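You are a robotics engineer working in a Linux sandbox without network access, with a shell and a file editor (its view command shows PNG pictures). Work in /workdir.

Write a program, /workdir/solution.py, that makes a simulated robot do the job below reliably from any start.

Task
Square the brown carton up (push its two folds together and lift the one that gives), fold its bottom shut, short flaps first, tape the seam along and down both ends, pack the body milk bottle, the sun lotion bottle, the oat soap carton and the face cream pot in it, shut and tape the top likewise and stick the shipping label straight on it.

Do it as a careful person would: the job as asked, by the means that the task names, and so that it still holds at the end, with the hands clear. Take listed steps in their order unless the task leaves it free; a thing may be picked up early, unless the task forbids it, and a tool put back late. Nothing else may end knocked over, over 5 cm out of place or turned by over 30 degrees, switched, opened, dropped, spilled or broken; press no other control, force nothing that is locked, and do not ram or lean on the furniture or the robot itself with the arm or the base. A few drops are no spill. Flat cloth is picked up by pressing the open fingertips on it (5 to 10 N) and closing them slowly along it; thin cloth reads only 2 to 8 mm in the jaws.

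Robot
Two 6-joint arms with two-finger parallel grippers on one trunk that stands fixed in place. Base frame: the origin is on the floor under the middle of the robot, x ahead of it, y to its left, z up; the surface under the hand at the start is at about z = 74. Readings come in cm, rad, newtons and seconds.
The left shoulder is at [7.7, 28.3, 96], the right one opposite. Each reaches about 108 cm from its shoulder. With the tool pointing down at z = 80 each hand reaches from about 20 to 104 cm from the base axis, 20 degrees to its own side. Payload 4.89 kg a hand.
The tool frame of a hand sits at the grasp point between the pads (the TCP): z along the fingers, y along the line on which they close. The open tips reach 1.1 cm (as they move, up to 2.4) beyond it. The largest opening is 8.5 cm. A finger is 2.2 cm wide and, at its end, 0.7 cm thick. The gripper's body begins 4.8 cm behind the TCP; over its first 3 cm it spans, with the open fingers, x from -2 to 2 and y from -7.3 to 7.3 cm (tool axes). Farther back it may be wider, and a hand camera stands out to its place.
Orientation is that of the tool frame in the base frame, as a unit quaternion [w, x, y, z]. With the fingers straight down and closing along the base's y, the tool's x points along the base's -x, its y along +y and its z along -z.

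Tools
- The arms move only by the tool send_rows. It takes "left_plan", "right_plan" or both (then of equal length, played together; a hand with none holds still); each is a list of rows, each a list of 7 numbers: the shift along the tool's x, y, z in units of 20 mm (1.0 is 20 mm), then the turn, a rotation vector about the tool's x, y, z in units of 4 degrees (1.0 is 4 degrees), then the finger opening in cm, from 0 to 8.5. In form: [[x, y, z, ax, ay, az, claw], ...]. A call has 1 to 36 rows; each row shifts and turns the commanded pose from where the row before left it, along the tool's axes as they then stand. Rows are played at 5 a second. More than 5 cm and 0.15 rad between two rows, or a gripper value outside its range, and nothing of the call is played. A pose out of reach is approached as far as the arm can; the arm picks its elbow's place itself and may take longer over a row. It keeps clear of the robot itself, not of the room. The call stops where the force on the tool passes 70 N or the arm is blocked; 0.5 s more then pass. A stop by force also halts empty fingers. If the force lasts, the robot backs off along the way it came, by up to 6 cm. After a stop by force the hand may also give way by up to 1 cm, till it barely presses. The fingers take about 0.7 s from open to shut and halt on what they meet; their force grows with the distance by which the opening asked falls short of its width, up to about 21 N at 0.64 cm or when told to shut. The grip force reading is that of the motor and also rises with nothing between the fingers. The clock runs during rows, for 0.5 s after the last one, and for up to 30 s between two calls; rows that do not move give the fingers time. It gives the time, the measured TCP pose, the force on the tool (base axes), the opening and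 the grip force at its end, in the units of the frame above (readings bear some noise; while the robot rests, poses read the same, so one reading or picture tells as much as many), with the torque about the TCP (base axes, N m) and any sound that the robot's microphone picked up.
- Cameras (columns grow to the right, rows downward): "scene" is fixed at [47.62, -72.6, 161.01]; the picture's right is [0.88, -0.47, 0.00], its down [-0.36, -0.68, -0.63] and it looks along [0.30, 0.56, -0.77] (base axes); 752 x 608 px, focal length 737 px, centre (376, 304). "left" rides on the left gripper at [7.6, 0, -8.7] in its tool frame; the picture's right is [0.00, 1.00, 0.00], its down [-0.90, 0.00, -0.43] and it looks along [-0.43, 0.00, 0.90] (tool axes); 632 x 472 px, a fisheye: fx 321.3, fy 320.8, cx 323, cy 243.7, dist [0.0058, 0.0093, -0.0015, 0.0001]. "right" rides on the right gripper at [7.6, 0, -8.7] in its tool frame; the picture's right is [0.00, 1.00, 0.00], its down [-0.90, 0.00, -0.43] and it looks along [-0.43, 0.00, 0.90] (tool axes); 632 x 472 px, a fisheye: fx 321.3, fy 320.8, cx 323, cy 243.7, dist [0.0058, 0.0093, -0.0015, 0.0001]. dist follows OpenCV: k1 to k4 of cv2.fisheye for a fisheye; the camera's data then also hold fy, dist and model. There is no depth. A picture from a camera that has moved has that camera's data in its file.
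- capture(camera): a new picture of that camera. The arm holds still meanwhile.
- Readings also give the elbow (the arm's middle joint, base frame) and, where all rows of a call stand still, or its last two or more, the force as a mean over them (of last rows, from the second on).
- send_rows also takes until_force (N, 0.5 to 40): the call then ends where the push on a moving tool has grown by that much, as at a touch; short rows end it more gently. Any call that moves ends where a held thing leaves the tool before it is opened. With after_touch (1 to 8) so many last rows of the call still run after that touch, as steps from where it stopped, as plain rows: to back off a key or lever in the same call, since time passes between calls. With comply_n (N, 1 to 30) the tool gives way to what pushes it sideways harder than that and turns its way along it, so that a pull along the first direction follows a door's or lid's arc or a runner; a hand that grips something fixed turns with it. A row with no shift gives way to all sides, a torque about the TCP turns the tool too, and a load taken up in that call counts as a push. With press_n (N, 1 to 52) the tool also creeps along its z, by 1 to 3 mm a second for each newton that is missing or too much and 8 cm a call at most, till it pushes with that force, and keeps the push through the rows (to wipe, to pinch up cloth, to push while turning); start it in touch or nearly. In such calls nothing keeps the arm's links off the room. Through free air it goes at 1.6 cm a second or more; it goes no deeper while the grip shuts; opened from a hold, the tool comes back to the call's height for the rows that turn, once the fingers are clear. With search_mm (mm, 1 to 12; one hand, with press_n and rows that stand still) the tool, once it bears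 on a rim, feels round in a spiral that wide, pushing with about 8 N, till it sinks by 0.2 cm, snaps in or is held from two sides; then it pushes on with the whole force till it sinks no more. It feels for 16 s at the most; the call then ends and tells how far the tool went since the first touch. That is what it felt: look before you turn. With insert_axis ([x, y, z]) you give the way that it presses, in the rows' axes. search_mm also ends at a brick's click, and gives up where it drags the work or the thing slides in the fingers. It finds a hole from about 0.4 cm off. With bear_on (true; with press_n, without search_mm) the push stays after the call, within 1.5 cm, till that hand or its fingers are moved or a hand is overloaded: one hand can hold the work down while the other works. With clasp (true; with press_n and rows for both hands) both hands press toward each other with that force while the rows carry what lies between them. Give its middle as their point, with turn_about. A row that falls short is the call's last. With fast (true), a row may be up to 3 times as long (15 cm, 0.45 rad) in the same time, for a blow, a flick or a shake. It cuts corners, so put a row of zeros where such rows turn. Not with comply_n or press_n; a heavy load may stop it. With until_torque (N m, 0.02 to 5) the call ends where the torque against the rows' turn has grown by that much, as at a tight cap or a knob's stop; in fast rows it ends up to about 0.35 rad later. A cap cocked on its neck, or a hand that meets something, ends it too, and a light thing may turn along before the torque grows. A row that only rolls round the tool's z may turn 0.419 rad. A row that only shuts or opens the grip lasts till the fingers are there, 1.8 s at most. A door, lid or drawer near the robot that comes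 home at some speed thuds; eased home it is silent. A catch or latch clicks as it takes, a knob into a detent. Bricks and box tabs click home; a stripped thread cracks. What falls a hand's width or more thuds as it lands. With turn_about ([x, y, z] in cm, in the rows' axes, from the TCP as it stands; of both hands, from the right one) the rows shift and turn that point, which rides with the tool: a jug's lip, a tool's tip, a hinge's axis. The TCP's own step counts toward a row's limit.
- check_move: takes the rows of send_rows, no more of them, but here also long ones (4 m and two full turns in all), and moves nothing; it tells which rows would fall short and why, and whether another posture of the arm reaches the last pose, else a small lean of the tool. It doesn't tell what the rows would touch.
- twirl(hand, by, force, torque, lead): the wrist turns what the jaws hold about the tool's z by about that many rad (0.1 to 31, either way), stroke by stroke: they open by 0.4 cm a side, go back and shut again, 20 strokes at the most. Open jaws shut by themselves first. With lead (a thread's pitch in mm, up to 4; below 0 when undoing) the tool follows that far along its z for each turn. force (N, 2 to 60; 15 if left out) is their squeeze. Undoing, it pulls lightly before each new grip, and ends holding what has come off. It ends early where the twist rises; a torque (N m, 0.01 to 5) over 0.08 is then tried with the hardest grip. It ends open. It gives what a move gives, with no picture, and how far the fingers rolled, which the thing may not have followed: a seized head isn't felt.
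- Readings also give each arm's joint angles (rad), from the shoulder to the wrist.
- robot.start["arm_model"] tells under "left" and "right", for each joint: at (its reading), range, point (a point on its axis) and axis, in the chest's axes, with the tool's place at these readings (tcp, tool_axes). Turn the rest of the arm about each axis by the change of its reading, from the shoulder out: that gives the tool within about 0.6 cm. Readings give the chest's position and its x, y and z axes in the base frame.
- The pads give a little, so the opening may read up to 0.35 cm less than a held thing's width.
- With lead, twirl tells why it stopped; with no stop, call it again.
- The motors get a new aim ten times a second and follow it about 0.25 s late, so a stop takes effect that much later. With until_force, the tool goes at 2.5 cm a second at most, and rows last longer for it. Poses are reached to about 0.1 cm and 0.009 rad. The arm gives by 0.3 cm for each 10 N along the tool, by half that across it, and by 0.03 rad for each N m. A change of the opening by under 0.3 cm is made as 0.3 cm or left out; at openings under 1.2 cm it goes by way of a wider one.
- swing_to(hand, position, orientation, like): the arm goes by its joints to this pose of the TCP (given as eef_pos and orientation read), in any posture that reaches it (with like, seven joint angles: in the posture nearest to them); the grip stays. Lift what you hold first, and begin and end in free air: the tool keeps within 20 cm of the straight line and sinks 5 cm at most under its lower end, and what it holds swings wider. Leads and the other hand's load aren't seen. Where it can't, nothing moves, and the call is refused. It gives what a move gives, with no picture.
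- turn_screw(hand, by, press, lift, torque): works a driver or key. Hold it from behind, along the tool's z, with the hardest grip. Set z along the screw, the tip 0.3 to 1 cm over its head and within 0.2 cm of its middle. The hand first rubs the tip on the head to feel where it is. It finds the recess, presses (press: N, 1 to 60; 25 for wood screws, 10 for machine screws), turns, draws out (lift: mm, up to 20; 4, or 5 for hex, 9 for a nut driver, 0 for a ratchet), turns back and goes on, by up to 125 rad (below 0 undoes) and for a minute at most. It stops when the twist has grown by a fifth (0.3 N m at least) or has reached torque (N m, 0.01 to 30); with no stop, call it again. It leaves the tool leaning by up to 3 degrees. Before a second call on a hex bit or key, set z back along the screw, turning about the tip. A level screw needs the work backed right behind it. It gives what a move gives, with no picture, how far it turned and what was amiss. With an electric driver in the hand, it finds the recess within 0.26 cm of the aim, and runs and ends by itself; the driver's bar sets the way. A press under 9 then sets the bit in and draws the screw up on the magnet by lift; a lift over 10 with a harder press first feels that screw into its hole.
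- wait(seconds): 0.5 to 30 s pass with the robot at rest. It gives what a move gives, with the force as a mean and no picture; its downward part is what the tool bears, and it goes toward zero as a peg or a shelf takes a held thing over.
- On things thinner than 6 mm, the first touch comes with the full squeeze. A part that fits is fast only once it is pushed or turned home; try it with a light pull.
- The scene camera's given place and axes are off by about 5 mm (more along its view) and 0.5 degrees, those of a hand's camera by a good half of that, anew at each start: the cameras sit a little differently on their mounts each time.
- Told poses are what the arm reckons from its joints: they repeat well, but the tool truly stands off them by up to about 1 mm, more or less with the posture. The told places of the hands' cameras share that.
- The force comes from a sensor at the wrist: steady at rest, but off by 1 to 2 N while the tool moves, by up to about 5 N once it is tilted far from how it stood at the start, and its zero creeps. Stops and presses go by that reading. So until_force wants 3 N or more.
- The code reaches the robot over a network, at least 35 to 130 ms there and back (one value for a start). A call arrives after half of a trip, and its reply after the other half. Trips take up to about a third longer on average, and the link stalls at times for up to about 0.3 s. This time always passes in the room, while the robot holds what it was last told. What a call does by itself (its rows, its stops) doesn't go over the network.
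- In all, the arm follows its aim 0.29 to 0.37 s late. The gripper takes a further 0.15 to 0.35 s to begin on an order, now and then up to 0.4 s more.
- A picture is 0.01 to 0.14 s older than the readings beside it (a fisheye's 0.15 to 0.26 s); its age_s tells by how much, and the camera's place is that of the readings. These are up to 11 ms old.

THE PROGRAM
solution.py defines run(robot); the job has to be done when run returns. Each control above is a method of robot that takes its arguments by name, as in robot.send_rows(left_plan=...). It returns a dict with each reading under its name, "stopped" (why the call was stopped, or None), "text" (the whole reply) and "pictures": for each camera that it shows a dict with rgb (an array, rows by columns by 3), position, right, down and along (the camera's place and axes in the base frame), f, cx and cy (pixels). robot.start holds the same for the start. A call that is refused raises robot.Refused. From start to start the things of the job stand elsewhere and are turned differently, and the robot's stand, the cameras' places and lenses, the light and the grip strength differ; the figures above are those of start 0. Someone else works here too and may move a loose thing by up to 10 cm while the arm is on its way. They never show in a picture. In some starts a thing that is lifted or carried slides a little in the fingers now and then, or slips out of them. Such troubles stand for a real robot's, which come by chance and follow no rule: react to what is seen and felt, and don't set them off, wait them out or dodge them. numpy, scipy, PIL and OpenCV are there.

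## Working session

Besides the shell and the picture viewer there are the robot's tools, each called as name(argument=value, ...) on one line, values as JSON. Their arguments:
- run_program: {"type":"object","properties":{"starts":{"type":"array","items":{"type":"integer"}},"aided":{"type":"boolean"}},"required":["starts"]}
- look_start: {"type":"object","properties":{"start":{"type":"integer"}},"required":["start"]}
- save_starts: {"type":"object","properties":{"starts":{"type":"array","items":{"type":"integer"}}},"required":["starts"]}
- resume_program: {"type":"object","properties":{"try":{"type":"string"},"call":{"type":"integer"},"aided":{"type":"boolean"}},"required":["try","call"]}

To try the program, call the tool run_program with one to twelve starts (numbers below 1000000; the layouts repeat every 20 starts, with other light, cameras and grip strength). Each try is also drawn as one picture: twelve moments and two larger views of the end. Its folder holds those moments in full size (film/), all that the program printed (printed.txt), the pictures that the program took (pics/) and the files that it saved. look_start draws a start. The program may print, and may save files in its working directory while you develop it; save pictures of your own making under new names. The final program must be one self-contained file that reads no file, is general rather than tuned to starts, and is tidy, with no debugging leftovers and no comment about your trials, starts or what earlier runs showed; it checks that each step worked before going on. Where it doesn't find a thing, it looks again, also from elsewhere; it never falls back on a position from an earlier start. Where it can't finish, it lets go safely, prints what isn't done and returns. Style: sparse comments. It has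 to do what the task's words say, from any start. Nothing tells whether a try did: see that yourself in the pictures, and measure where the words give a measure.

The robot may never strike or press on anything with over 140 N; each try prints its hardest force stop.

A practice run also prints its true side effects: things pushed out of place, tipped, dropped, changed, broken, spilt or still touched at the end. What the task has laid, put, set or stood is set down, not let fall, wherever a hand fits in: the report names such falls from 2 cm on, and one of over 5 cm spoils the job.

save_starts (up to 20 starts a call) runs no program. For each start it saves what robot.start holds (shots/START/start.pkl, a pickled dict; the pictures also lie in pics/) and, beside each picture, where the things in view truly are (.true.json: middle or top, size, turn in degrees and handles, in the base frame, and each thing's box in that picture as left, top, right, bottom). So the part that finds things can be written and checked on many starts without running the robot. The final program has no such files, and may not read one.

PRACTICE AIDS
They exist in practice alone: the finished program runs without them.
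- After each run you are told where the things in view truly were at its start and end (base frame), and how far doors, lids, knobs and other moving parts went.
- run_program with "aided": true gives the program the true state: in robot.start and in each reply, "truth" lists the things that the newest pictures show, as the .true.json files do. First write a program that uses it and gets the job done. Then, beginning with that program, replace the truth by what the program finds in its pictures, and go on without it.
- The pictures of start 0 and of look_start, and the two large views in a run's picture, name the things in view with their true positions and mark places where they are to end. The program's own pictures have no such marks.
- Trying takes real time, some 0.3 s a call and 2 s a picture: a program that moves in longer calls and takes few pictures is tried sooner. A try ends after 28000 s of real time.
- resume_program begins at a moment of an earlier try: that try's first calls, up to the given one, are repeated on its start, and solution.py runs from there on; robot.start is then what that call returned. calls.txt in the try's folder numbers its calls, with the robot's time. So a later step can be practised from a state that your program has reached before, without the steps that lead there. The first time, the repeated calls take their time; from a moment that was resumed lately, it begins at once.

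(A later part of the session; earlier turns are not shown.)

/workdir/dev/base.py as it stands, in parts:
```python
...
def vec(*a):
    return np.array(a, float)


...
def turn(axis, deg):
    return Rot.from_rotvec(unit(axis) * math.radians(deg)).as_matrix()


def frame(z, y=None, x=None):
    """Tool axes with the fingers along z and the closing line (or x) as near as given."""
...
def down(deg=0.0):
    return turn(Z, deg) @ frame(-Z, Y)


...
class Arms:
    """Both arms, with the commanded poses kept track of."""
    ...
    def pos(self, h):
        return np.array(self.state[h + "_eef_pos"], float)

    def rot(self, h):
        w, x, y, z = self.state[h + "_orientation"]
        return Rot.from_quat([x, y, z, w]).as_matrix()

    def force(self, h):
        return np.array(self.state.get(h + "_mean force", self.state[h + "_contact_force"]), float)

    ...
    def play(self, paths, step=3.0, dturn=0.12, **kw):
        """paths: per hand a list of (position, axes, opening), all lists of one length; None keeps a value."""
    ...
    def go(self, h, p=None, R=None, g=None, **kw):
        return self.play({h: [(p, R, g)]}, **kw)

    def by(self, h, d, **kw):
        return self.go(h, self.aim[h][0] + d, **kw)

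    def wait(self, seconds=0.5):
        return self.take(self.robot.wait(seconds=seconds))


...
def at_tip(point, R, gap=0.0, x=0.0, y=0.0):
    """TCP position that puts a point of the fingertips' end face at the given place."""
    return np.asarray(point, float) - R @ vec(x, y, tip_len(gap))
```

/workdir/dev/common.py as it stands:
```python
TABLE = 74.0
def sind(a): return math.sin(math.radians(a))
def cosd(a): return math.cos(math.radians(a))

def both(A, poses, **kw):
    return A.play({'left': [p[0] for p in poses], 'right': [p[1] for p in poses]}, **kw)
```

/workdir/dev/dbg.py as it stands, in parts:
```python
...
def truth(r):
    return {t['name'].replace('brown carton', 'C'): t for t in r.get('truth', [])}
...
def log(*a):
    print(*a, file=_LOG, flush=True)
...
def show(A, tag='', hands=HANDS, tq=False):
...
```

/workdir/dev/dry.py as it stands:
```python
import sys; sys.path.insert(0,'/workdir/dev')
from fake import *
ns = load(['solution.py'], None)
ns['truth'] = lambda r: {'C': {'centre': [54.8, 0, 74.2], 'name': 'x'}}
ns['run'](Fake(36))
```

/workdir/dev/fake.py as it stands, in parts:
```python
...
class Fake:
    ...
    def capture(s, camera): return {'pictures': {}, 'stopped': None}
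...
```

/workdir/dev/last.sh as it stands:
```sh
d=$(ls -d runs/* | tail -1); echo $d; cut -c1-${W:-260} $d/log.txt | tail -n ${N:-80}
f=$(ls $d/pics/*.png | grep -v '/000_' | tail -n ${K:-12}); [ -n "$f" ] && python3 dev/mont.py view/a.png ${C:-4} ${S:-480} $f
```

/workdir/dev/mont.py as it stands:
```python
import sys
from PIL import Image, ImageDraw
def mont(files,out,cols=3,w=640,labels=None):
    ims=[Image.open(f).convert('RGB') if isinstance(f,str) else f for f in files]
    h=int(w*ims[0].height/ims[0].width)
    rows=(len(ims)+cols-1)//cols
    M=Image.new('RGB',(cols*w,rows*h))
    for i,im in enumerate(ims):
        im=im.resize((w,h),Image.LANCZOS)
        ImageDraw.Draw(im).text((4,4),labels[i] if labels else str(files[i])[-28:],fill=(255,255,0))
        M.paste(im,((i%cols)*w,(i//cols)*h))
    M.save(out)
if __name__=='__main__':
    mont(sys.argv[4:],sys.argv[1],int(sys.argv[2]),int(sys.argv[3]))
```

```bash
cd /workdir; W=200 C=4 bash dev/last.sh
```

```text
runs/014_start8
5 down: l(53.0 19.2 76.2) F(0.3 0.1 1.1) g5.0 r(53.0 -19.1 77.6) F(0.4 0.3 0.3) g5.0 W2 C(54.8 6.2 74.2)-90/0 
7 push: l(53.0 18.2 76.3) F(0.6 31.2 2.7) g5.0 r(53.1 -18.0 77.7) F(0.0 -30.5 -0.1) g5.4 W3 C(54.8 6.0 74.2)-90/0 
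9 lift: l(53.0 18.1 76.3) F(0.0 28.0 2.5) g5.0 r(53.1 -17.9 79.9) F(-0.4 -26.2 2.8) g5.3 W11 C(54.8 5.9 74.2)-90/0 
12 lift: l(53.0 16.5 76.2) F(0.0 5.9 -0.1) g5.0 r(53.1 -17.3 85.7) F(0.1 -5.9 1.4) g5.0 W36 C(54.8 4.2 74.2)-90/0 
15 up: l(53.0 11.7 76.4) F(0.6 5.0 -1.6) g5.0 r(53.0 -15.1 91.0) F(0.4 -3.5 3.5) g5.0 W72 C(54.8 -1.0 74.4)-90/1 
17 up: l(52.9 8.8 76.4) F(0.8 2.4 -3.6) g5.0 r(53.1 -10.7 91.6) F(-0.8 -0.1 10.2) g5.0 W102 C(54.8 -4.5 74.8)-90/3 
{'name': 'brown carton back wall', 'centre': [54.8, -2.0, 89.9], 'moves': 'turns', 'axis': [-1.0, 0.0, 0.0], 'pivot': [54.9, -13.0, 89.1], 'now': 77.5, 'shut_open': [90.0, 0.0]}
19 press: l(53.0 9.2 76.3) F(0.4 2.2 -1.6) g5.0 r(53.1 -8.9 90.7) F(0.4 0.0 4.1) g5.0 W110 C(54.8 -4.8 74.3)-90/0 
{'name': 'brown carton back wall', 'centre': [54.8, 0.3, 88.7], 'moves': 'turns', 'axis': [-1.0, 0.0, 0.0], 'pivot': [54.8, -10.7, 88.4], 'now': 69.7, 'shut_open': [90.0, 0.0]}
21 left away: l(53.0 23.2 90.4) F(0.8 1.3 -0.2) g5.0 r(53.0 -8.9 90.6) F(1.2 -0.3 1.9) g5.0 W110 C(54.8 -4.8 74.2)-90/0 
23 bend: r(53.0 -4.6 89.5) F(-0.2 -1.3 1.1) g5.0 W121 C(54.8 -3.1 74.2)-90/0 
25 bend: r(53.1 -0.6 87.6) F(0.2 -0.8 1.2) g5.0 W133 C(54.9 -1.6 74.2)-91/0 
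28 bend: r(53.2 2.1 87.1) F(-0.3 -10.8 30.8) g5.2 W135 C(55.1 0.5 74.2)-91/0 
30 back: l(53.0 23.2 90.4) F(0.5 1.0 -0.3) g5.0 r(53.0 -1.1 87.9) F(0.1 0.2 0.7) g4.9 W131 C(54.9 -1.2 74.2)-90/0 
{'name': 'brown carton back wall', 'centre': [54.9, 8.6, 85.9], 'moves': 'turns', 'axis': [-1.0, 0.0, 0.0], 'pivot': [54.9, -2.4, 85.7], 'now': 49.4, 'shut_open': [90.0, 0.0]}
36 beside: l(54.0 14.2 82.8) F(0.2 2.5 -0.2) g5.0 r(54.0 -16.7 82.8) F(1.3 0.2 -0.5) g4.9 W88 C(54.8 0.4 74.2)-91/0 
38 clasp: l(54.0 12.1 82.8) F(0.3 18.4 -0.2) T[-0.13, -0.01, -0.21] g5.0 r(54.0 -14.6 82.8) F(0.6 -15.3 -0.6) T[-0.1, -0.08, -0.1] g5.0 W90 C(54.9 -1.3 74.2)-90/0 
44 tip: l(59.8 13.3 91.9) F(-1.1 14.0 0.7) T[0.02, -0.15, -0.11] g5.1 r(59.8 -13.3 91.8) F(1.0 -13.9 -0.9) T[-0.15, 0.01, 0.18] g5.0 W90 C(51.1 0.0 90.9)-90/90 
46 set: l(59.8 13.3 87.7) F(-1.3 14.7 0.5) T[0.01, -0.16, -0.07] g5.1 r(59.7 -13.4 87.5) F(0.7 -14.0 -0.3) T[-0.18, -0.04, 0.2] g5.0 W90 C(51.1 0.0 86.7)-90/90 
49 free: l(58.8 20.0 108.0) F(0.0 0.6 -0.5) g5.0 r(58.8 -19.9 107.9) F(0.3 0.6 -0.4) g4.9 W90 C(51.1 0.0 86.6)-90/90 
{'name': 'brown carton', 'centre': [51.1, 0.0, 86.6], 'size': [22.0, 10.1, 0.4], 'yaw': -90.0, 'tilt': 90, 'foot_top_z': [81.6, 91.7]}
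{'name': 'brown carton inside', 'top': [58.7, 0.0, 91.1], 'size': [20.8, 13.8], 'yaw': -90.0}
{'name': 'brown carton right bottom flap', 'centre': [58.8, -11.2, 95.1], 'handles': [[56.4, -11.2, 98.1]], 'moves': 'turns', 'axis': [-1.0, 0.0, 0.0], 'pivot': [58.8, -11.2, 91.3], 'now': -0.0, 'shut
{'name': 'brown carton left bottom flap', 'centre': [58.7, 11.2, 95.1], 'handles': [[61.1, 11.2, 98.1]], 'moves': 'turns', 'axis': [1.0, 0.0, 0.0], 'pivot': [58.7, 11.2, 91.3], 'now': -0.0, 'shut_open
{'name': 'brown carton right wall', 'centre': [58.8, -11.2, 86.6], 'moves': 'turns', 'axis': [0.0, 0.0, 1.0], 'pivot': [51.3, -11.0, 86.6], 'now': 89.8, 'shut_open': [90.0, 0.0]}
{'name': 'brown carton left wall', 'centre': [58.7, 11.2, 86.6], 'moves': 'turns', 'axis': [0.0, 0.0, 1.0], 'pivot': [66.2, 11.0, 86.6], 'now': 89.8, 'shut_open': [90.0, 0.0]}
{'name': 'brown carton back bottom flap', 'centre': [66.4, 0.0, 95.5], 'handles': [[66.4, -3.6, 98.5]], 'moves': 'turns', 'axis': [0.0, -1.0, 0.0], 'pivot': [66.4, 0.0, 91.7], 'now': 0.0, 'shut_open':
{'name': 'brown carton front bottom flap', 'centre': [51.1, 0.0, 95.5], 'handles': [[51.1, 3.6, 98.5]], 'moves': 'turns', 'axis': [0.0, 1.0, 0.0], 'pivot': [51.1, 0.0, 91.7], 'now': 0.1, 'shut_open': 
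{'name': 'brown carton back wall', 'centre': [66.4, 0.0, 86.6], 'moves': 'turns', 'axis': [0.0, 0.0, 1.0], 'pivot': [66.3, -11.0, 86.6], 'now': 90.2, 'shut_open': [90.0, 0.0]}
{'name': 'brown carton right top flap', 'centre': [58.8, -11.2, 78.2], 'handles': [[58.8, -11.2, 75.2]], 'moves': 'turns', 'axis': [1.0, 0.0, 0.0], 'pivot': [58.8, -11.2, 82.0], 'now': -0.0, 'shut_ope
{'name': 'brown carton left top flap', 'centre': [58.7, 11.2, 78.2], 'handles': [[58.7, 11.2, 75.2]], 'moves': 'turns', 'axis': [-1.0, 0.0, 0.0], 'pivot': [58.7, 11.2, 82.0], 'now': -0.0, 'shut_open':
```

View /workdir/view/a.png

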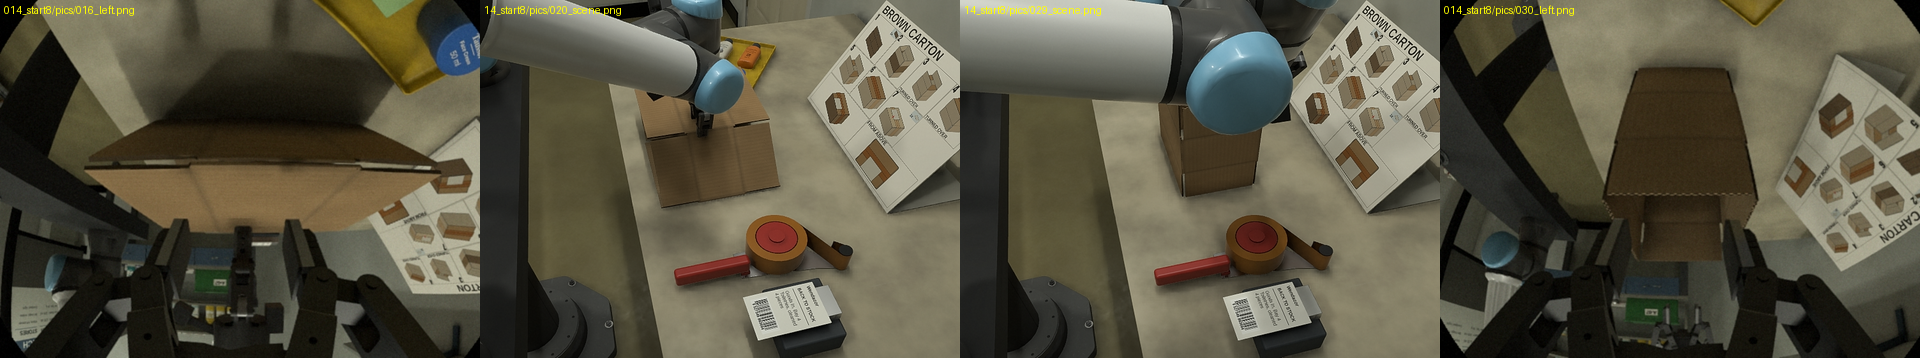

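```bash
cd /workdir; tail -n 5 runs/014_start8/calls.txt | cut -c1-150; cat > dev/t10.py <<'E'
def touch(point, normal, R, gap):
    reach = 1.1 * abs(normal @ R[:, 0]) + (gap / 2 + 0.7) * abs(normal @ R[:, 1])
    return at_tip(point + normal * reach, R, gap), R, gap

def leaning(out, lean):
    return frame(-Z * cosd(lean) - out * sind(lean), x=out)

def run(robot):
    A = Arms(robot)
    c = vec(58.75, 0, TABLE); H = 17.7
    def grips(a, z, g):
        M = turn(Z, a)
        return [(c + M @ (s * 11.2 * Y) + z * Z, M @ down(0), g) for s in (1, -1)]
    both(A, [grips(0, 32, 4), grips(0, 23.5, 4), grips(0, 23.5, 0)]); show(A, 'grip')
    both(A, [grips(0, 24.5, 0)] + [grips(a, 24.5, 0) for a in range(10, 71, 10)] + [grips(70, 23.5, 0)], step=1.5); show(A, 'turned')
    both(A, [grips(70, 23.5, 4), grips(70, 23.5, 4), grips(70, 23.5, 4), grips(70, 31, 4)]); show(A, 'let go')
    d = vec(-cosd(20), sind(20), 0); n = np.cross(d, Z)
    def push(out, half, h, phi, r, lean, g, off=0.0):
        P = []
        for o in (out, -out):
            nor = o * cosd(phi) + Z * sind(phi)
            P.append(touch(c + o * half + h * Z + r * (Z * cosd(phi) - o * sind(phi)) + nor * (0.18 + off), nor, leaning(o, lean), g))
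        return P
    S = lambda phi, r=5.0, off=0.0: push(d, 11.18, H - 0.4, phi, r, 8, 0.0, off)
    both(A, [S(0, 11, 1.2), S(0, 5, 1.2), S(0)]); show(A, 'outside')
    both(A, [S(p) for p in range(15, 91, 15)], step=1.2); show(A, 'short 90')
    for p in (105, 120, 135, 142):
        both(A, [S(p, 4.6)], step=0.8); show(A, 'short %d' % p)
    both(A, [S(110, 4.6), S(85, 4.6), S(85, 4.6, 3)], step=1.2); show(A, 'short off')
    both(A, [S(85, 4.6, 11)]); show(A, 'short off')
    robot.capture(camera='left')
    L = lambda phi, r=5.0, off=0.0: push(n, 7.68, H, phi, r, 28, 5.0, off)
    both(A, [L(0, 11, 1.2), L(0, 5, 1.2), L(0)]); show(A, 'outside')
    for ps in ((10, 20), (35, 50), (65, 80), (90,), (94,)):
        both(A, [L(p) for p in ps], step=1.0); show(A, 'long %d' % ps[-1])
    both(A, [L(p) for p in (75, 60, 45, 30)] + [L(30, 5, 3)], step=1.2); A.wait(); show(A, 'long off')
    robot.capture(camera='left'); robot.capture(camera='scene')
    A.wait()
E
cat dev/base.py dev/dbg.py dev/common.py dev/t10.py > solution.py; python3 dev/dry.py
```

```text
18 43.7 s send_rows
19 45.9 s send_rows
20 48.7 s send_rows
21 48.8 s capture
22 49.0 s capture
  grip: 
  turned: 
  let go: 
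  outside: 
  short 90: 
  short 105: 
  short 120: 
  short 135: 
  short 142: 
  short off: 
  short off: 
  outside: 
  long 20: 
  long 50: 
  long 80: 
  long 90: 
  long 94: 
  long off: 
```

resume_program(try="014_start8", call=20, aided=true)

```text
start 8: the program ran to its end; ended at 92 s after 23 calls; force stops 5, the hardest at 93 N; side effects: carton back bottom is still touched; carton front bottom is still touched; picture: runs/015_start8/film.png
truly, at the start (base frame, cm): brown carton middle [54.8, 6.2, 74.2], turned -90.0 degrees; body milk bottle middle [70.2, 44.4, 75.7], turned -35.0 degrees; brown carton inside top [50.3, 6.2, 81.8], turned -90.0 degrees; sun lotion bottle middle [77.1, 39.6, 75.7], turned -35.0 degrees; oat soap carton middle [62.2, 32.8, 75.9], turned -35.0 degrees; face cream pot middle [69.1, 28.0, 76.4], turned -35.0 degrees; shipping label middle [56.3, -44.0, 81.5], turned -90.0 degrees; brown carton back wall middle [54.8, -8.8, 75.1], turned to 178.0 degrees (shut 90.0, open 0.0); brown carton right wall middle [54.8, -12.3, 74.4], turned to 2.0 degrees (shut 90.0, open 0.0); brown carton back top flap middle [63.7, -8.8, 75.1], turned to 0.0 degrees (shut 90.0, open 0.0); brown carton back bottom flap middle [45.9, -8.8, 75.1], turned to 0.0 degrees (shut 90.0, open 0.0); brown carton right top flap middle [63.3, -12.3, 74.4], turned to -0.0 degrees (shut 90.0, open 0.0); brown carton right bottom flap middle [46.3, -12.3, 74.4], turned to -0.0 degrees (shut 90.0, open 0.0); yellow kit tray middle [69.9, 36.6, 74.9], turned -35.0 degrees; red tape gun middle [56.8, -29.5, 76.9], turned 0.0 degrees; brown carton front top flap middle [63.7, 6.2, 74.2], turned to 0.0 degrees (shut 90.0, open 0.0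)
truly, at the end (base frame, cm): brown carton middle [57.1, -6.8, 86.6], turned -20.0 degrees; sun lotion bottle middle [77.1, 39.6, 75.7], turned -35.0 degrees; oat soap carton middle [62.2, 32.8, 75.9], turned -35.0 degrees; face cream pot middle [69.1, 28.0, 76.4], turned -35.0 degrees; shipping label middle [56.3, -44.0, 81.5], turned -90.0 degrees; brown carton front bottom flap middle [57.3, -6.3, 95.5], turned to 8.9 degrees (shut 90.0, open 0.0); brown carton back bottom flap middle [62.3, 7.1, 95.5], turned to 8.0 degrees (shut 90.0, open 0.0); brown carton back wall middle [62.5, 7.6, 86.6], turned to 90.2 degrees (shut 90.0, open 0.0); brown carton right bottom flap middle [66.9, -2.2, 92.5], turned to 71.5 degrees (shut 90.0, open 0.0); brown carton left wall middle [49.3, 4.3, 86.6], turned to 89.8 degrees (shut 90.0, open 0.0); brown carton right wall middle [70.3, -3.5, 86.6], turned to 89.8 degrees (shut 90.0, open 0.0); brown carton front top flap middle [57.1, -6.8, 77.8], turned to -0.2 degrees (shut 90.0, open 0.0); brown carton back top flap middle [62.5, 7.5, 77.8], turned to 0.8 degrees (shut 90.0, open 0.0); brown carton left top flap middle [49.3, 4.3, 78.2], turned to -0.0 degrees (shut 90.0, open 0.0); brown carton right top flap middle [70.3, -3.5, 78.2], turned to -0.0 degrees (shut 90.0, open 0.0); red tape gun middle [56.8, -29.5, 76.9], turned 0.0 degrees
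truly, parts that move: brown carton back wall turns from 90 (shut) to 0 (open) degrees: 178 at the start, 45 to 178 on the way, 90.2 at the end; brown carton right wall turns from 90 (shut) to 0 (open) degrees: 2 at the start, 2 to 135.1 on the way, 89.8 at the end; brown carton back top flap turns from 90 (shut) to 0 (open) degrees: 0 at the start, 0 to 2.1 on the way, 0.8 at the end; brown carton back bottom flap turns from 90 (shut) to 0 (open) degrees: 0 at the start, 0 to 8.1 on the way, 8 at the end; brown carton right top flap turns from 90 (shut) to 0 (open) degrees: -0 at the start, -0 to -0 on the way, -0 at the end; brown carton right bottom flap turns from 90 (shut) to 0 (open) degrees: -0 at the start, -0.1 to 134.3 on the way, 71.5 at the end; brown carton front top flap turns from 90 (shut) to 0 (open) degrees: 0 at the start, -1.5 to 0.2 on the way, -0.2 at the end; brown carton left wall turns from 90 (shut) to 0 (open) degrees: 2 at the start, 2 to 135.1 on the way, 89.8 at the end
```

```bash
cd /workdir; W=200 C=4 bash dev/last.sh
```

```text
runs/015_start8
54 grip: l(58.8 11.2 97.5) F(-0.2 1.7 1.0) g0.4 r(58.8 -11.1 97.5) F(0.3 -1.9 -0.3) g0.4 W90 C(51.1 0.0 86.6)-90/90 
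58 turned: l(48.3 3.8 97.5) F(-0.3 0.4 0.3) g0.4 r(69.3 -3.7 97.6) F(0.3 -0.4 -0.5) g0.4 W89 C(56.2 -7.2 86.7)-19/90 
61 let go: l(48.3 3.8 105.0) F(0.6 -0.1 -0.1) g4.0 r(69.3 -3.7 105.1) F(0.1 -0.2 -0.4) g4.0 W89 C(56.1 -7.2 86.6)-19/90 
65 outside: l(46.8 4.3 98.7) F(-0.2 0.7 0.5) g0.0 r(70.8 -4.3 98.8) F(0.6 -0.4 -0.3) g0.0 W89 C(56.1 -7.2 86.6)-19/90 
68 short 90: l(52.7 2.2 94.3) F(-2.7 0.6 5.2) g0.0 r(65.0 -2.1 94.4) F(1.5 -1.0 4.1) g0.0 W89 Lb84 Rb84 C(56.5 -7.3 86.6)-19/90 
70 short 105: l(52.5 2.3 93.4) F(3.8 -1.2 4.9) g0.0 r(65.2 -2.1 93.5) F(-3.1 1.4 3.9) g0.0 W89 Lb99 Rb98 C(56.5 -7.2 86.6)-19/90 
71 short 120: l(52.2 2.4 92.5) F(1.2 0.0 5.5) g0.0 r(65.4 -2.2 92.5) F(-1.8 -0.5 3.9) g0.0 W89 Lb116 Rb113 C(56.5 -7.2 86.6)-19/90 
72 short 135: l(51.9 2.5 91.5) F(2.0 0.0 5.5) g0.0 r(65.8 -2.4 91.5) F(-1.1 0.2 4.4) g0.0 W89 Lb133 Rb127 C(56.5 -7.2 86.6)-19/90 
73 short 142: l(51.6 2.6 91.1) F(3.4 -0.7 4.0) g0.0 r(66.0 -2.5 91.0) F(-2.1 -0.2 3.6) g0.0 W89 Lb140 Rb134 C(56.5 -7.2 86.6)-19/90 
75 short off: l(52.0 2.4 97.4) F(0.1 0.4 -0.5) g0.0 r(65.6 -2.4 97.5) F(-0.2 -0.1 -0.5) g0.0 W89 Lb74 Rb70 C(56.5 -7.3 86.6)-19/90 
77 short off: l(51.4 2.6 105.4) F(0.3 0.7 -0.6) g0.0 r(66.2 -2.6 105.4) F(-0.1 -0.3 -0.4) g0.0 W89 Lb74 Rb70 C(56.5 -7.3 86.6)-19/90 
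81 outside: l(62.2 9.2 98.5) F(0.5 1.8 0.3) g5.0 r(55.4 -9.1 98.6) F(-0.2 -0.7 0.3) g5.0 W89 Lb74 Rb70 C(56.4 -7.3 86.6)-20/90 
82 long 20: l(62.0 8.5 98.7) F(13.3 35.6 0.2) g5.1 r(55.9 -8.3 98.5) F(-13.4 -34.5 1.2) g5.1 W90 Fb9 Bb8 Lb74 Rb70 C(56.7 -7.2 86.6)-20/90 
84 long 50: l(62.1 8.6 98.6) F(2.7 6.7 2.8) g5.0 r(56.0 -8.2 98.6) F(-3.0 -7.5 3.7) g4.9 W90 Fb9 Bb8 Lb74 Rb70 C(56.8 -7.2 86.6)-20/90 ['stopped in row 4 (left hand): the force on the tool passed its 
85 long 80: l(62.2 8.7 98.6) F(2.5 6.3 4.4) g5.0 r(56.1 -8.1 98.5) F(-4.4 -6.8 4.2) g4.8 W90 Fb9 Bb8 Lb74 Rb71 Bt2 C(56.9 -7.0 86.6)-20/90 ['stopped in row 5 (right hand): the force on the tool passed
87 long 90: l(62.4 8.8 98.4) F(3.6 6.9 1.2) g5.2 r(56.3 -8.0 98.3) F(-2.3 -5.9 2.4) g5.0 W90 Fb9 Bb8 Lb74 Rb71 Bt2 C(57.0 -6.9 86.7)-20/90 ['stopped in row 5 (right hand): the force on the tool passed
88 long 94: l(62.5 9.0 98.4) F(1.5 8.6 5.8) g4.9 r(56.4 -8.0 98.1) F(-4.7 -7.6 4.9) g4.7 W90 Fb9 Bb8 Lb74 Rb71 Bt2 C(57.1 -6.8 86.6)-20/90 ['stopped in row 5 (right hand): the force on the tool passed
91 long off: l(62.6 8.9 98.3) F(0.4 6.6 2.8) g4.8 r(56.6 -8.0 98.0) F(-1.9 -5.7 1.9) g4.9 W90 Fb9 Bb8 Lb74 Rb72 C(57.1 -6.8 86.6)-20/90 
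```

View /workdir/view/a.png

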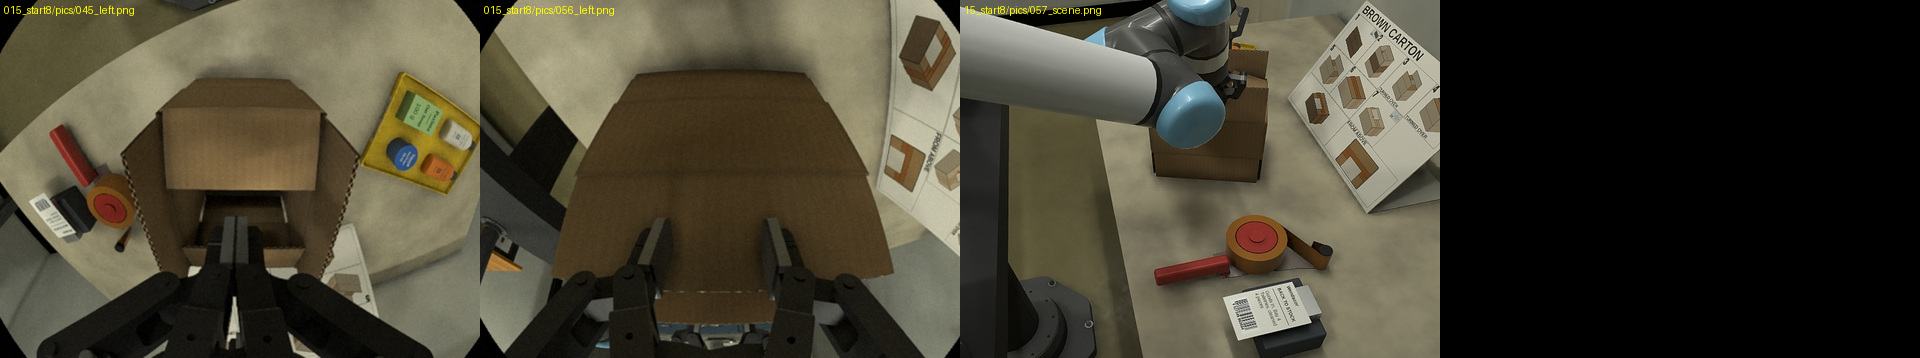

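```bash
cd /workdir; sed -n '19,33p' runs/015_start8/calls.txt | tr '\n' ';'; cat > dev/t11.py <<'E'
def touch(point, normal, R, gap):
    reach = 1.1 * abs(normal @ R[:, 0]) + (gap / 2 + 0.7) * abs(normal @ R[:, 1])
    return at_tip(point + normal * reach, R, gap), R, gap

def leaning(out, lean):
    return frame(-Z * cosd(lean) - out * sind(lean), x=out)

def run(robot):
    A = Arms(robot)
    c = vec(59.0, 0, TABLE); H = 17.7
    d = vec(-cosd(20), sind(20), 0); n = np.cross(d, Z)
    def push(out, half, h, phi, r, lean, g, off=0.0):
        P = []
        for o in (out, -out):
            nor = o * cosd(phi) + Z * sind(phi)
            P.append(touch(c + o * half + h * Z + r * (Z * cosd(phi) - o * sind(phi)) + nor * (0.18 + off), nor, leaning(o, lean), g))
        return P
    S = lambda phi, r=5.0, off=0.0: push(d, 11.18, H - 0.4, phi, r, 6, 0.0, off)
    for p, w in ((110, 0), (110, 8), (130, 0), (130, 0), (130, 10), (150, 0), (150, 6), (160, 0)):
        both(A, [S(q, 4.6) for q in range(90, p + 1, 10)], step=1.2)
        if w: A.wait(w)
        show(A, 'short %d %d' % (p, w))
        both(A, [S(q, 4.6) for q in range(p - 20, 49, -20)] + [S(50, 4.6, 1)], step=1.5); show(A, '    off', [])
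    A.wait(10); show(A, 'later', [])
E
cat dev/base.py dev/dbg.py dev/common.py dev/t11.py > solution.py
```

```text
19 45.9 s send_rows;20 48.7 s send_rows;21 54.3 s send_rows;22 58.3 s send_rows;23 61.0 s send_rows;24 65.1 s send_rows;25 68.3 s send_rows;26 69.5 s send_rows;27 70.7 s send_rows;28 72.0 s send_rows;29 73.0 s send_rows;30 75.2 s send_rows;31 76.6 s send_rows;32 76.7 s capture;33 81.0 s send_rows;
```

resume_program(try="015_start8", call=25, aided=true)

```text
start 8: the program ran to its end; ended at 142 s after 20 calls; force stops 0; side effects: none; picture: runs/016_start8/film.png
truly, at the start (base frame, cm): brown carton middle [54.8, 6.2, 74.2], turned -90.0 degrees; body milk bottle middle [70.2, 44.4, 75.7], turned -35.0 degrees; brown carton inside top [50.3, 6.2, 81.8], turned -90.0 degrees; sun lotion bottle middle [77.1, 39.6, 75.7], turned -35.0 degrees; oat soap carton middle [62.2, 32.8, 75.9], turned -35.0 degrees; face cream pot middle [69.1, 28.0, 76.4], turned -35.0 degrees; shipping label middle [56.3, -44.0, 81.5], turned -90.0 degrees; brown carton back wall middle [54.8, -8.8, 75.1], turned to 178.0 degrees (shut 90.0, open 0.0); brown carton right wall middle [54.8, -12.3, 74.4], turned to 2.0 degrees (shut 90.0, open 0.0); brown carton back top flap middle [63.7, -8.8, 75.1], turned to 0.0 degrees (shut 90.0, open 0.0); brown carton back bottom flap middle [45.9, -8.8, 75.1], turned to 0.0 degrees (shut 90.0, open 0.0); brown carton right top flap middle [63.3, -12.3, 74.4], turned to -0.0 degrees (shut 90.0, open 0.0); brown carton right bottom flap middle [46.3, -12.3, 74.4], turned to -0.0 degrees (shut 90.0, open 0.0); yellow kit tray middle [69.9, 36.6, 74.9], turned -35.0 degrees; red tape gun middle [56.8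, -29.5, 76.9], turned 0.0 degrees; brown carton front top flap middle [63.7, 6.2, 74.2], turned to 0.0 degrees (shut 90.0, open 0.0)
truly, at the end (base frame, cm): brown carton middle [56.3, -7.3, 86.6], turned -19.0 degrees; body milk bottle middle [70.2, 44.4, 75.7], turned -35.0 degrees; sun lotion bottle middle [77.1, 39.6, 75.7], turned -35.0 degrees; oat soap carton middle [62.2, 32.8, 75.9], turned -35.0 degrees; face cream pot middle [69.1, 28.0, 76.4], turned -35.0 degrees; shipping label middle [56.3, -44.0, 81.5], turned -90.0 degrees; brown carton right bottom flap middle [66.1, -2.4, 91.2], turned to 91.4 degrees (shut 90.0, open 0.0); brown carton left bottom flap middle [52.1, 2.2, 91.1], turned to 93.8 degrees (shut 90.0, open 0.0); brown carton left wall middle [48.5, 3.6, 86.6], turned to 87.7 degrees (shut 90.0, open 0.0); brown carton right wall middle [69.7, -3.7, 86.6], turned to 87.7 degrees (shut 90.0, open 0.0); brown carton back bottom flap middle [61.9, 7.1, 95.5], turned to 0.0 degrees (shut 90.0, open 0.0); brown carton front bottom flap middle [56.3, -7.3, 95.5], turned to 0.1 degrees (shut 90.0, open 0.0); brown carton back wall middle [61.9, 7.1, 86.6], turned to 92.3 degrees (shut 90.0, open 0.0); brown carton left top flap middle [48.5, 3.6, 78.2], turned to -0.0 degrees (shut 90.0, open 0.0); brown carton right top flap middle [69.7, -3.7, 78.2], turned to -0.0 degrees (shut 90.0, open 0.0); brown carton back top flap middle [61.8, 7.1, 77.8], turned to 0.4 degrees (shut 90.0, open 0.0)
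truly, parts that move: brown carton back wall turns from 90 (shut) to 0 (open) degrees: 178 at the start, 90.2 to 178 on the way, 92.3 at the end; brown carton right wall turns from 90 (shut) to 0 (open) degrees: 2 at the start, 2 to 89.8 on the way, 87.7 at the end; brown carton back top flap turns from 90 (shut) to 0 (open) degrees: 0 at the start, 0 to 0.5 on the way, 0.4 at the end; brown carton back bottom flap turns from 90 (shut) to 0 (open) degrees: 0 at the start, 0 to 0 on the way, 0 at the end; brown carton right top flap turns from 90 (shut) to 0 (open) degrees: -0 at the start, -0 to -0 on the way, -0 at the end; brown carton right bottom flap turns from 90 (shut) to 0 (open) degrees: -0 at the start, -0.1 to 157.5 on the way, 91.4 at the end; brown carton front top flap turns from 90 (shut) to 0 (open) degrees: 0 at the start, -0.2 to 0.1 on the way, -0.1 at the end; brown carton left bottom flap turns from 90 (shut) to 0 (open) degrees: -0 at the start, -0 to 161.8 on the way, 93.8 at the end
```

```bash
cd /workdir; W=200 C=4 bash dev/last.sh
```

```text
runs/016_start8
70 short 110 0: l(52.6 2.3 92.8) F(0.3 -1.1 6.4) g0.0 r(65.4 -2.3 92.8) F(0.0 0.9 4.2) g0.0 W88 Lb110 Rb107 C(56.7 -7.4 86.6)-19/90 
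72     off:  W88 Lb56 Rb54 C(56.7 -7.4 86.6)-19/90 
83 short 110 8: l(52.5 2.3 92.7) F(0.6 0.7 5.4) g0.0 r(65.4 -2.3 92.7) F(0.6 -1.0 3.9) g0.0 W88 Lb113 Rb108 C(56.7 -7.4 86.6)-19/90 
85     off:  W88 Lb67 Rb64 C(56.7 -7.4 86.6)-19/90 
87 short 130 0: l(52.2 2.4 91.5) F(1.4 -1.2 5.4) g0.0 r(65.7 -2.4 91.5) F(-0.7 0.2 3.9) g0.0 W88 Lb133 Rb125 C(56.6 -7.3 86.6)-19/90 
90     off:  W88 Lb72 Rb68 C(56.6 -7.3 86.6)-19/90 
92 short 130 0: l(52.2 2.5 91.4) F(1.5 0.1 5.3) g0.0 r(65.8 -2.5 91.5) F(-0.3 0.5 3.9) g0.0 W88 Lb133 Rb126 C(56.5 -7.3 86.6)-19/90 
94     off:  W88 Lb74 Rb70 C(56.5 -7.3 86.6)-19/90 
107 short 130 10: l(52.2 2.4 91.4) F(1.9 -0.1 4.9) g0.0 r(65.8 -2.5 91.5) F(-1.4 -0.9 3.5) g0.0 W88 Lb132 Rb128 C(56.4 -7.3 86.6)-19/90 
109     off:  W88 Lb80 Rb77 C(56.4 -7.3 86.6)-19/90 
112 short 150 0: l(51.5 2.7 90.2) F(2.7 -0.6 3.6) g0.0 r(66.5 -2.7 90.2) F(-2.3 -0.7 3.0) g0.0 W88 Lb152 Rb147 C(56.4 -7.3 86.6)-19/90 
114     off:  W88 Lb84 Rb82 C(56.4 -7.3 86.6)-19/90 
124 short 150 6: l(51.4 2.7 90.2) F(2.3 -0.6 3.5) g0.0 r(66.5 -2.8 90.2) F(-1.9 0.7 2.9) g0.0 W88 Lb151 Rb148 C(56.4 -7.3 86.6)-19/90 
126     off:  W88 Lb91 Rb89 C(56.3 -7.3 86.6)-19/90 
129 short 160 0: l(50.9 2.9 89.7) F(2.5 -0.6 3.2) g0.0 r(67.1 -2.9 89.7) F(-2.4 -0.1 2.2) g0.0 W88 Lb162 Rb158 C(56.3 -7.3 86.6)-19/90 
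132     off:  W88 Lb94 Rb91 C(56.3 -7.3 86.6)-19/90 
142 later:  W88 Lb94 Rb91 C(56.3 -7.3 86.6)-19/90 ls: cannot access 'runs/016_start8/pics/*.png': No such file or directory
```

```bash
cd /workdir; tail -n 2 runs/016_start8/calls.txt | tr '\n' ';'; cat > dev/geo.py <<'E'
def touch(point, normal, R, gap):
    reach = 1.1 * abs(normal @ R[:, 0]) + (gap / 2 + 0.7) * abs(normal @ R[:, 1])
    return at_tip(point + normal * reach, R, gap), R, gap

def leaning(out, lean):
    return frame(-Z * cosd(lean) - out * sind(lean), x=out)

def gun_axes(d, tau):
    a = -d * sind(tau) - Z * cosd(tau)
    b = -d * cosd(tau) + Z * sind(tau)
    return np.column_stack([a, b, np.cross(a, b)])
E
cat > dev/t12.py <<'E'
def run(robot):
    A = Arms(robot)
    c = vec(59.1, -0.1, TABLE); H = 17.7
    d = vec(-cosd(20), sind(20), 0); n = np.cross(d, Z)
    def push(out, half, h, phi, r, lean, g, off=0.0):
        P = []
        for o in (out, -out):
            nor = o * cosd(phi) + Z * sind(phi)
            P.append(touch(c + o * half + h * Z + r * (Z * cosd(phi) - o * sind(phi)) + nor * (0.18 + off), nor, leaning(o, lean), g))
        return P
    S = lambda phi, r=5.0, off=0.0: push(d, 11.18, H - 0.4, phi, r, 8, 0.0, off)
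    both(A, [S(85, 4.6, 11)]); show(A, 'short off')
    L = lambda phi, r=5.0, off=0.0: push(n, 7.68, H, phi, r, 28, 5.0, off)
    both(A, [L(0, 11, 1.2), L(0, 5, 1.2), L(0)]); show(A, 'outside')
    for ps in ((10, 20), (35, 50), (65, 80), (90,), (97,)):
        both(A, [L(p) for p in ps], step=1.0); show(A, 'long %d' % ps[-1])
    A.wait(8); show(A, 'held')
    both(A, [L(p) for p in (75, 60, 45, 30)] + [L(30, 5, 3)], step=1.2); A.wait(); show(A, 'long off')
    robot.capture(camera='left')
    Tg = turn(Y, -30) @ down(0); tp = vec(-20.3, 3.45, 0)
    p = vec(70.75, -34.7, 76.9) + tp
    R = leaning(d, 25)
    hold = lambda z, g, s=8.0: touch(c + d * s + (H + 0.18 + z) * Z, Z, R, g)
    both(A, [(hold(12, 8.5), (p + 25 * Z, Tg, 5)), (hold(5, 8.5), (p + 8 * Z, Tg, 5))]); show(A, 'above')
    A.play({'left': [hold(2, 8), hold(0, 7)]}, step=1); show(A, 'hold')
    A.play({'left': [hold(-0.7, 7)]}, step=1); show(A, 'hold')
    A.play({'right': [(p, Tg, 5), (p, Tg, 0), (p, Tg, 0), (p, Tg, 0)]}); show(A, 'grip', ['right'], tq=True)
    A.by('right', 28 * Z, step=1.5); show(A, 'lift', ['right'], tq=True)
    G = gun_axes(d, -20); o = c - d * 18 + (H + 3) * Z
    A.go('right', o + G @ tp, G @ Tg); A.wait(); show(A, 'ready', tq=True); log(truth(A.last).get('red tape gun'))
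    robot.capture(camera='left'); robot.capture(camera='right'); robot.capture(camera='scene')
    A.wait()
E
cat dev/base.py dev/dbg.py dev/common.py dev/geo.py dev/t12.py > solution.py; python3 dev/dry.py | grep '\['
```

```text
44 131.8 s send_rows;45 142.4 s wait;
```

resume_program(try="016_start8", call=45, aided=true)

```text
start 8: the program ran to its end; ended at 190 s after 22 calls; force stops 0; side effects: carton back bottom is still touched; carton front bottom is still touched; tape gun is still touched; picture: runs/017_start8/film.png
truly, at the start (base frame, cm): brown carton middle [54.8, 6.2, 74.2], turned -90.0 degrees; body milk bottle middle [70.2, 44.4, 75.7], turned -35.0 degrees; brown carton inside top [50.3, 6.2, 81.8], turned -90.0 degrees; sun lotion bottle middle [77.1, 39.6, 75.7], turned -35.0 degrees; oat soap carton middle [62.2, 32.8, 75.9], turned -35.0 degrees; face cream pot middle [69.1, 28.0, 76.4], turned -35.0 degrees; shipping label middle [56.3, -44.0, 81.5], turned -90.0 degrees; brown carton back wall middle [54.8, -8.8, 75.1], turned to 178.0 degrees (shut 90.0, open 0.0); brown carton right wall middle [54.8, -12.3, 74.4], turned to 2.0 degrees (shut 90.0, open 0.0); brown carton back top flap middle [63.7, -8.8, 75.1], turned to 0.0 degrees (shut 90.0, open 0.0); brown carton back bottom flap middle [45.9, -8.8, 75.1], turned to 0.0 degrees (shut 90.0, open 0.0); brown carton right top flap middle [63.3, -12.3, 74.4], turned to -0.0 degrees (shut 90.0, open 0.0); brown carton right bottom flap middle [46.3, -12.3, 74.4], turned to -0.0 degrees (shut 90.0, open 0.0); yellow kit tray middle [69.9, 36.6, 74.9], turned -35.0 degrees; red tape gun middle [56.8, -29.5, 76.9], turned 0.0 degrees; brown carton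 front top flap middle [63.7, 6.2, 74.2], turned to 0.0 degrees (shut 90.0, open 0.0)
truly, at the end (base frame, cm): brown carton middle [56.5, -6.7, 86.7], turned -20.0 degrees; body milk bottle middle [70.2, 44.4, 75.7], turned -35.0 degrees; brown carton inside top [59.1, 0.5, 91.1], turned -20.0 degrees; sun lotion bottle middle [77.1, 39.6, 75.7], turned -35.0 degrees; oat soap carton middle [62.2, 32.8, 75.9], turned -35.0 degrees; face cream pot middle [69.1, 28.0, 76.4], turned -35.0 degrees; shipping label middle [56.3, -44.0, 81.5], turned -90.0 degrees; brown carton left bottom flap middle [52.3, 2.8, 91.1], turned to 93.6 degrees (shut 90.0, open 0.0); brown carton left wall middle [48.8, 4.2, 86.6], turned to 88.1 degrees (shut 90.0, open 0.0); brown carton front bottom flap middle [57.8, -3.1, 91.7], turned to 90.4 degrees (shut 90.0, open 0.0); red tape gun middle [85.1, -9.1, 105.9], turned 143.0 degrees; brown carton back bottom flap middle [60.8, 4.0, 91.7], turned to 90.3 degrees (shut 90.0, open 0.0); brown carton back wall middle [62.1, 7.6, 86.7], turned to 91.9 degrees (shut 90.0, open 0.0); brown carton left top flap middle [48.8, 4.2, 78.1], turned to -0.0 degrees (shut 90.0, open 0.0); brown carton right bottom flap middle [66.3, -2.0, 91.3], turned to 91.3 degrees (shut 90.0, open 0.0); brown carton front top flap middle [56.5, -6.7, 77.8], turned to -0.1 degrees (shut 90.0, open 0.0)
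truly, parts that move: brown carton back wall turns from 90 (shut) to 0 (open) degrees: 178 at the start, 91.2 to 178 on the way, 91.9 at the end; brown carton right wall turns from 90 (shut) to 0 (open) degrees: 2 at the start, 2 to 88.8 on the way, 88.5 at the end; brown carton back top flap turns from 90 (shut) to 0 (open) degrees: 0 at the start, 0 to 1.9 on the way, 1.3 at the end; brown carton back bottom flap turns from 90 (shut) to 0 (open) degrees: 0 at the start, 0 to 90.4 on the way, 90.3 at the end; brown carton right top flap turns from 90 (shut) to 0 (open) degrees: -0 at the start, -0 to -0 on the way, -0 at the end; brown carton right bottom flap turns from 90 (shut) to 0 (open) degrees: -0 at the start, -0 to 157.5 on the way, 91.3 at the end; brown carton front top flap turns from 90 (shut) to 0 (open) degrees: 0 at the start, -0.7 to 0 on the way, -0.1 at the end; brown carton left bottom flap turns from 90 (shut) to 0 (open) degrees: 83.9 at the start, 55.6 to 161.8 on the way, 93.6 at the end
```

```bash
cd /workdir; W=220 C=4 bash dev/last.sh;  tail -n 2 $(ls -d runs/* | tail -1)/calls.txt
```

```text
runs/017_start8
144 short off: l(51.6 2.6 105.4) F(1.0 0.4 -0.3) g0.0 r(66.5 -2.9 105.3) F(-0.2 -0.3 0.0) g0.0 W88 Lb94 Rb91 C(56.3 -7.3 86.6)-19/90 
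148 outside: l(62.5 9.1 98.6) F(1.3 1.4 0.4) g5.0 r(55.7 -9.4 98.5) F(-0.4 -1.1 -0.3) g5.0 W88 Lb94 Rb91 C(56.3 -7.3 86.6)-19/90 
149 long 20: l(61.9 7.5 98.5) F(4.2 8.0 -0.1) g5.0 r(56.4 -7.7 98.5) F(-2.6 -7.3 -1.2) g5.0 W89 Fb17 Bb20 Lb94 Rb91 C(56.5 -7.1 86.8)-20/90 
151 long 50: l(60.9 4.8 97.2) F(2.9 5.4 3.1) g5.0 r(57.3 -5.1 97.1) F(-2.6 -6.2 2.4) g5.0 W89 Fb45 Bb52 Lb94 Rb91 C(56.5 -6.8 86.6)-20/90 
153 long 80: l(60.5 3.6 95.2) F(2.1 5.7 5.6) g5.0 r(57.7 -3.8 95.2) F(-2.2 -5.8 6.7) g5.0 W89 Fb73 Bb77 Lb94 Rb91 C(56.5 -6.8 86.6)-20/90 
154 long 90: l(60.4 3.5 94.5) F(0.7 4.2 6.4) g5.0 r(57.8 -3.7 94.5) F(-1.3 -4.7 7.7) g5.0 W88 Fb85 Bb87 Lb94 Rb91 Bt2 C(56.5 -6.7 86.6)-20/90 
155 long 97: l(60.4 3.4 94.2) F(0.7 5.6 9.1) g5.1 r(57.8 -3.6 94.2) F(-2.3 -4.6 10.9) g5.0 W88 Fb90 Bb90 Lb94 Rb91 Bt2 C(56.5 -6.7 86.6)-20/90 
163 held: l(60.4 3.4 94.2) F(0.8 5.3 9.3) g5.1 r(57.8 -3.6 94.2) F(-2.2 -4.5 11.0) g5.0 W88 Fb90 Bb90 Lb94 Rb91 Bt2 C(56.5 -6.7 86.6)-20/90 
167 long off: l(62.3 8.7 99.8) F(0.1 -0.3 0.3) g5.0 r(55.8 -8.9 99.6) F(0.2 0.3 -0.3) g5.0 W88 Fb53 Bb53 Lb94 Rb91 Bt2 C(56.5 -6.7 86.6)-20/90 
172 above: l(51.1 2.8 98.4) F(1.2 1.5 -0.5) g8.5 r(50.4 -31.2 84.9) F(0.7 -0.6 -0.1) g5.0 W88 Fb53 Bb53 Lb94 Rb91 C(56.5 -6.7 86.6)-20/90 
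174 hold: l(51.0 2.8 94.2) F(1.8 0.3 9.9) g7.1 r(50.3 -31.3 84.9) F(0.7 -0.6 -0.4) g5.0 W88 Fb82 Bb84 Lb94 Rb91 C(56.5 -6.7 86.7)-20/90 
175 hold: l(51.0 2.9 93.6) F(2.3 0.8 12.1) g7.2 r(50.3 -31.3 84.9) F(0.5 -0.7 -0.4) g5.0 W88 Fb90 Bb90 Lb94 Rb91 C(56.5 -6.7 86.7)-20/90 
178 grip: r(50.3 -31.3 76.9) F(0.0 -0.8 0.7) T[-0.06, 0.29, 0.06] g2.2 W88 Fb90 Bb90 Lb94 Rb91 C(56.5 -6.7 86.7)-20/90 
182 lift: r(50.3 -31.3 104.9) F(0.3 -0.9 -4.9) T[0.01, 0.31, 0.06] g2.2 W88 Fb90 Bb90 Lb94 Rb91 C(56.5 -6.7 86.7)-20/90 
189 ready: l(51.0 2.9 93.6) F(2.5 0.5 11.8) T[-0.29, 0.21, -0.15] g7.2 r(85.5 -9.8 112.7) F(0.9 0.3 -4.3) T[-0.06, -0.06, 0.11] g2.2 W88 Fb90 Bb90 Lb94 Rb91 C(56.5 -6.7 86.7)-20/90 
{'name': 'red tape gun', 'centre': [85.1, -9.1, 105.9], 'size': [30.7, 12.5, 5.8], 'yaw': 143.0, 'tilt': 96, 'foot_top_z': [89.1, 122.6], 'handles': [[86.2, -10.5, 115.2]]}
66 189.2 s capture
67 190.3 s wait
```

View /workdir/view/a.png

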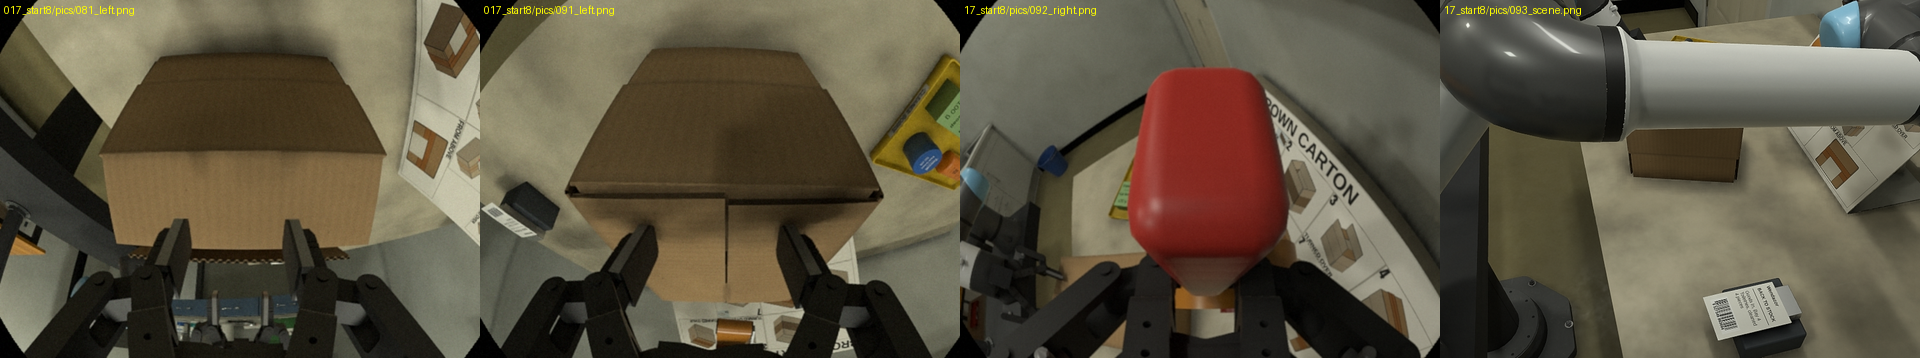

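```bash
cd /workdir; cat > dev/t13.py <<'E'
def run(robot):
    A = Arms(robot)
    c = vec(59.3, 0.45, TABLE); H = 17.88
    d = vec(-cosd(20), sind(20), 0); n = np.cross(d, Z)
    g = truth(A.last)['red tape gun']; G = gun_axes(d, -20)
    v = G.T @ (np.array(g['centre']) - g['handles'][0]); sag = math.degrees(math.atan2(-v[2], v[0]))
    G = G @ turn(Y, sag); Tg = G.T @ A.rot('right'); tp = G.T @ (A.pos('right') - g['handles'][0]) + vec(-23.35, 3.45, 0); log(sag, tp)
    def gp(s, z, tau):
        G = gun_axes(d, tau); return (c + d * s + (H + z) * Z + G @ tp, G @ Tg, 0)
    def mv(tag, *pts, **kw):
        A.play({'right': [gp(*p) for p in pts]}, **kw); F = A.force('right') - F0
        show(A, tag + ' Fd %.1f Fz %.1f' % (F @ d, F[2]), ['left'])
    F0 = A.force('right')
    mv('near', (-14.5, 0, -15), (-14.5, -5, -15))
    mv('wall', (-12.6, -5, -15), step=0.5)
    mv('press', (-11.8, -5, -15), step=0.3)
    mv('up', (-11.8, -2.5, -15), step=0.5)
    mv('up', (-11.8, 0, -15), step=0.5)
    robot.capture(camera='left')
    mv('corner', (-11.8, 0.5, -15), (-11.4, 0.9, -15), (-10.5, 0.9, -15), step=0.3)
    robot.capture(camera='left')
    mv('top', (-6, 0.9, -10), step=0.7)
    mv('top', (1, 0.9, -5), step=0.7)
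    robot.capture(camera='left'); robot.capture(camera='right')
    A.wait(); log([t for t in truth(A.last) ])
E
cat dev/base.py dev/dbg.py dev/common.py dev/geo.py dev/t13.py > solution.py
```

```text
(no output)
```

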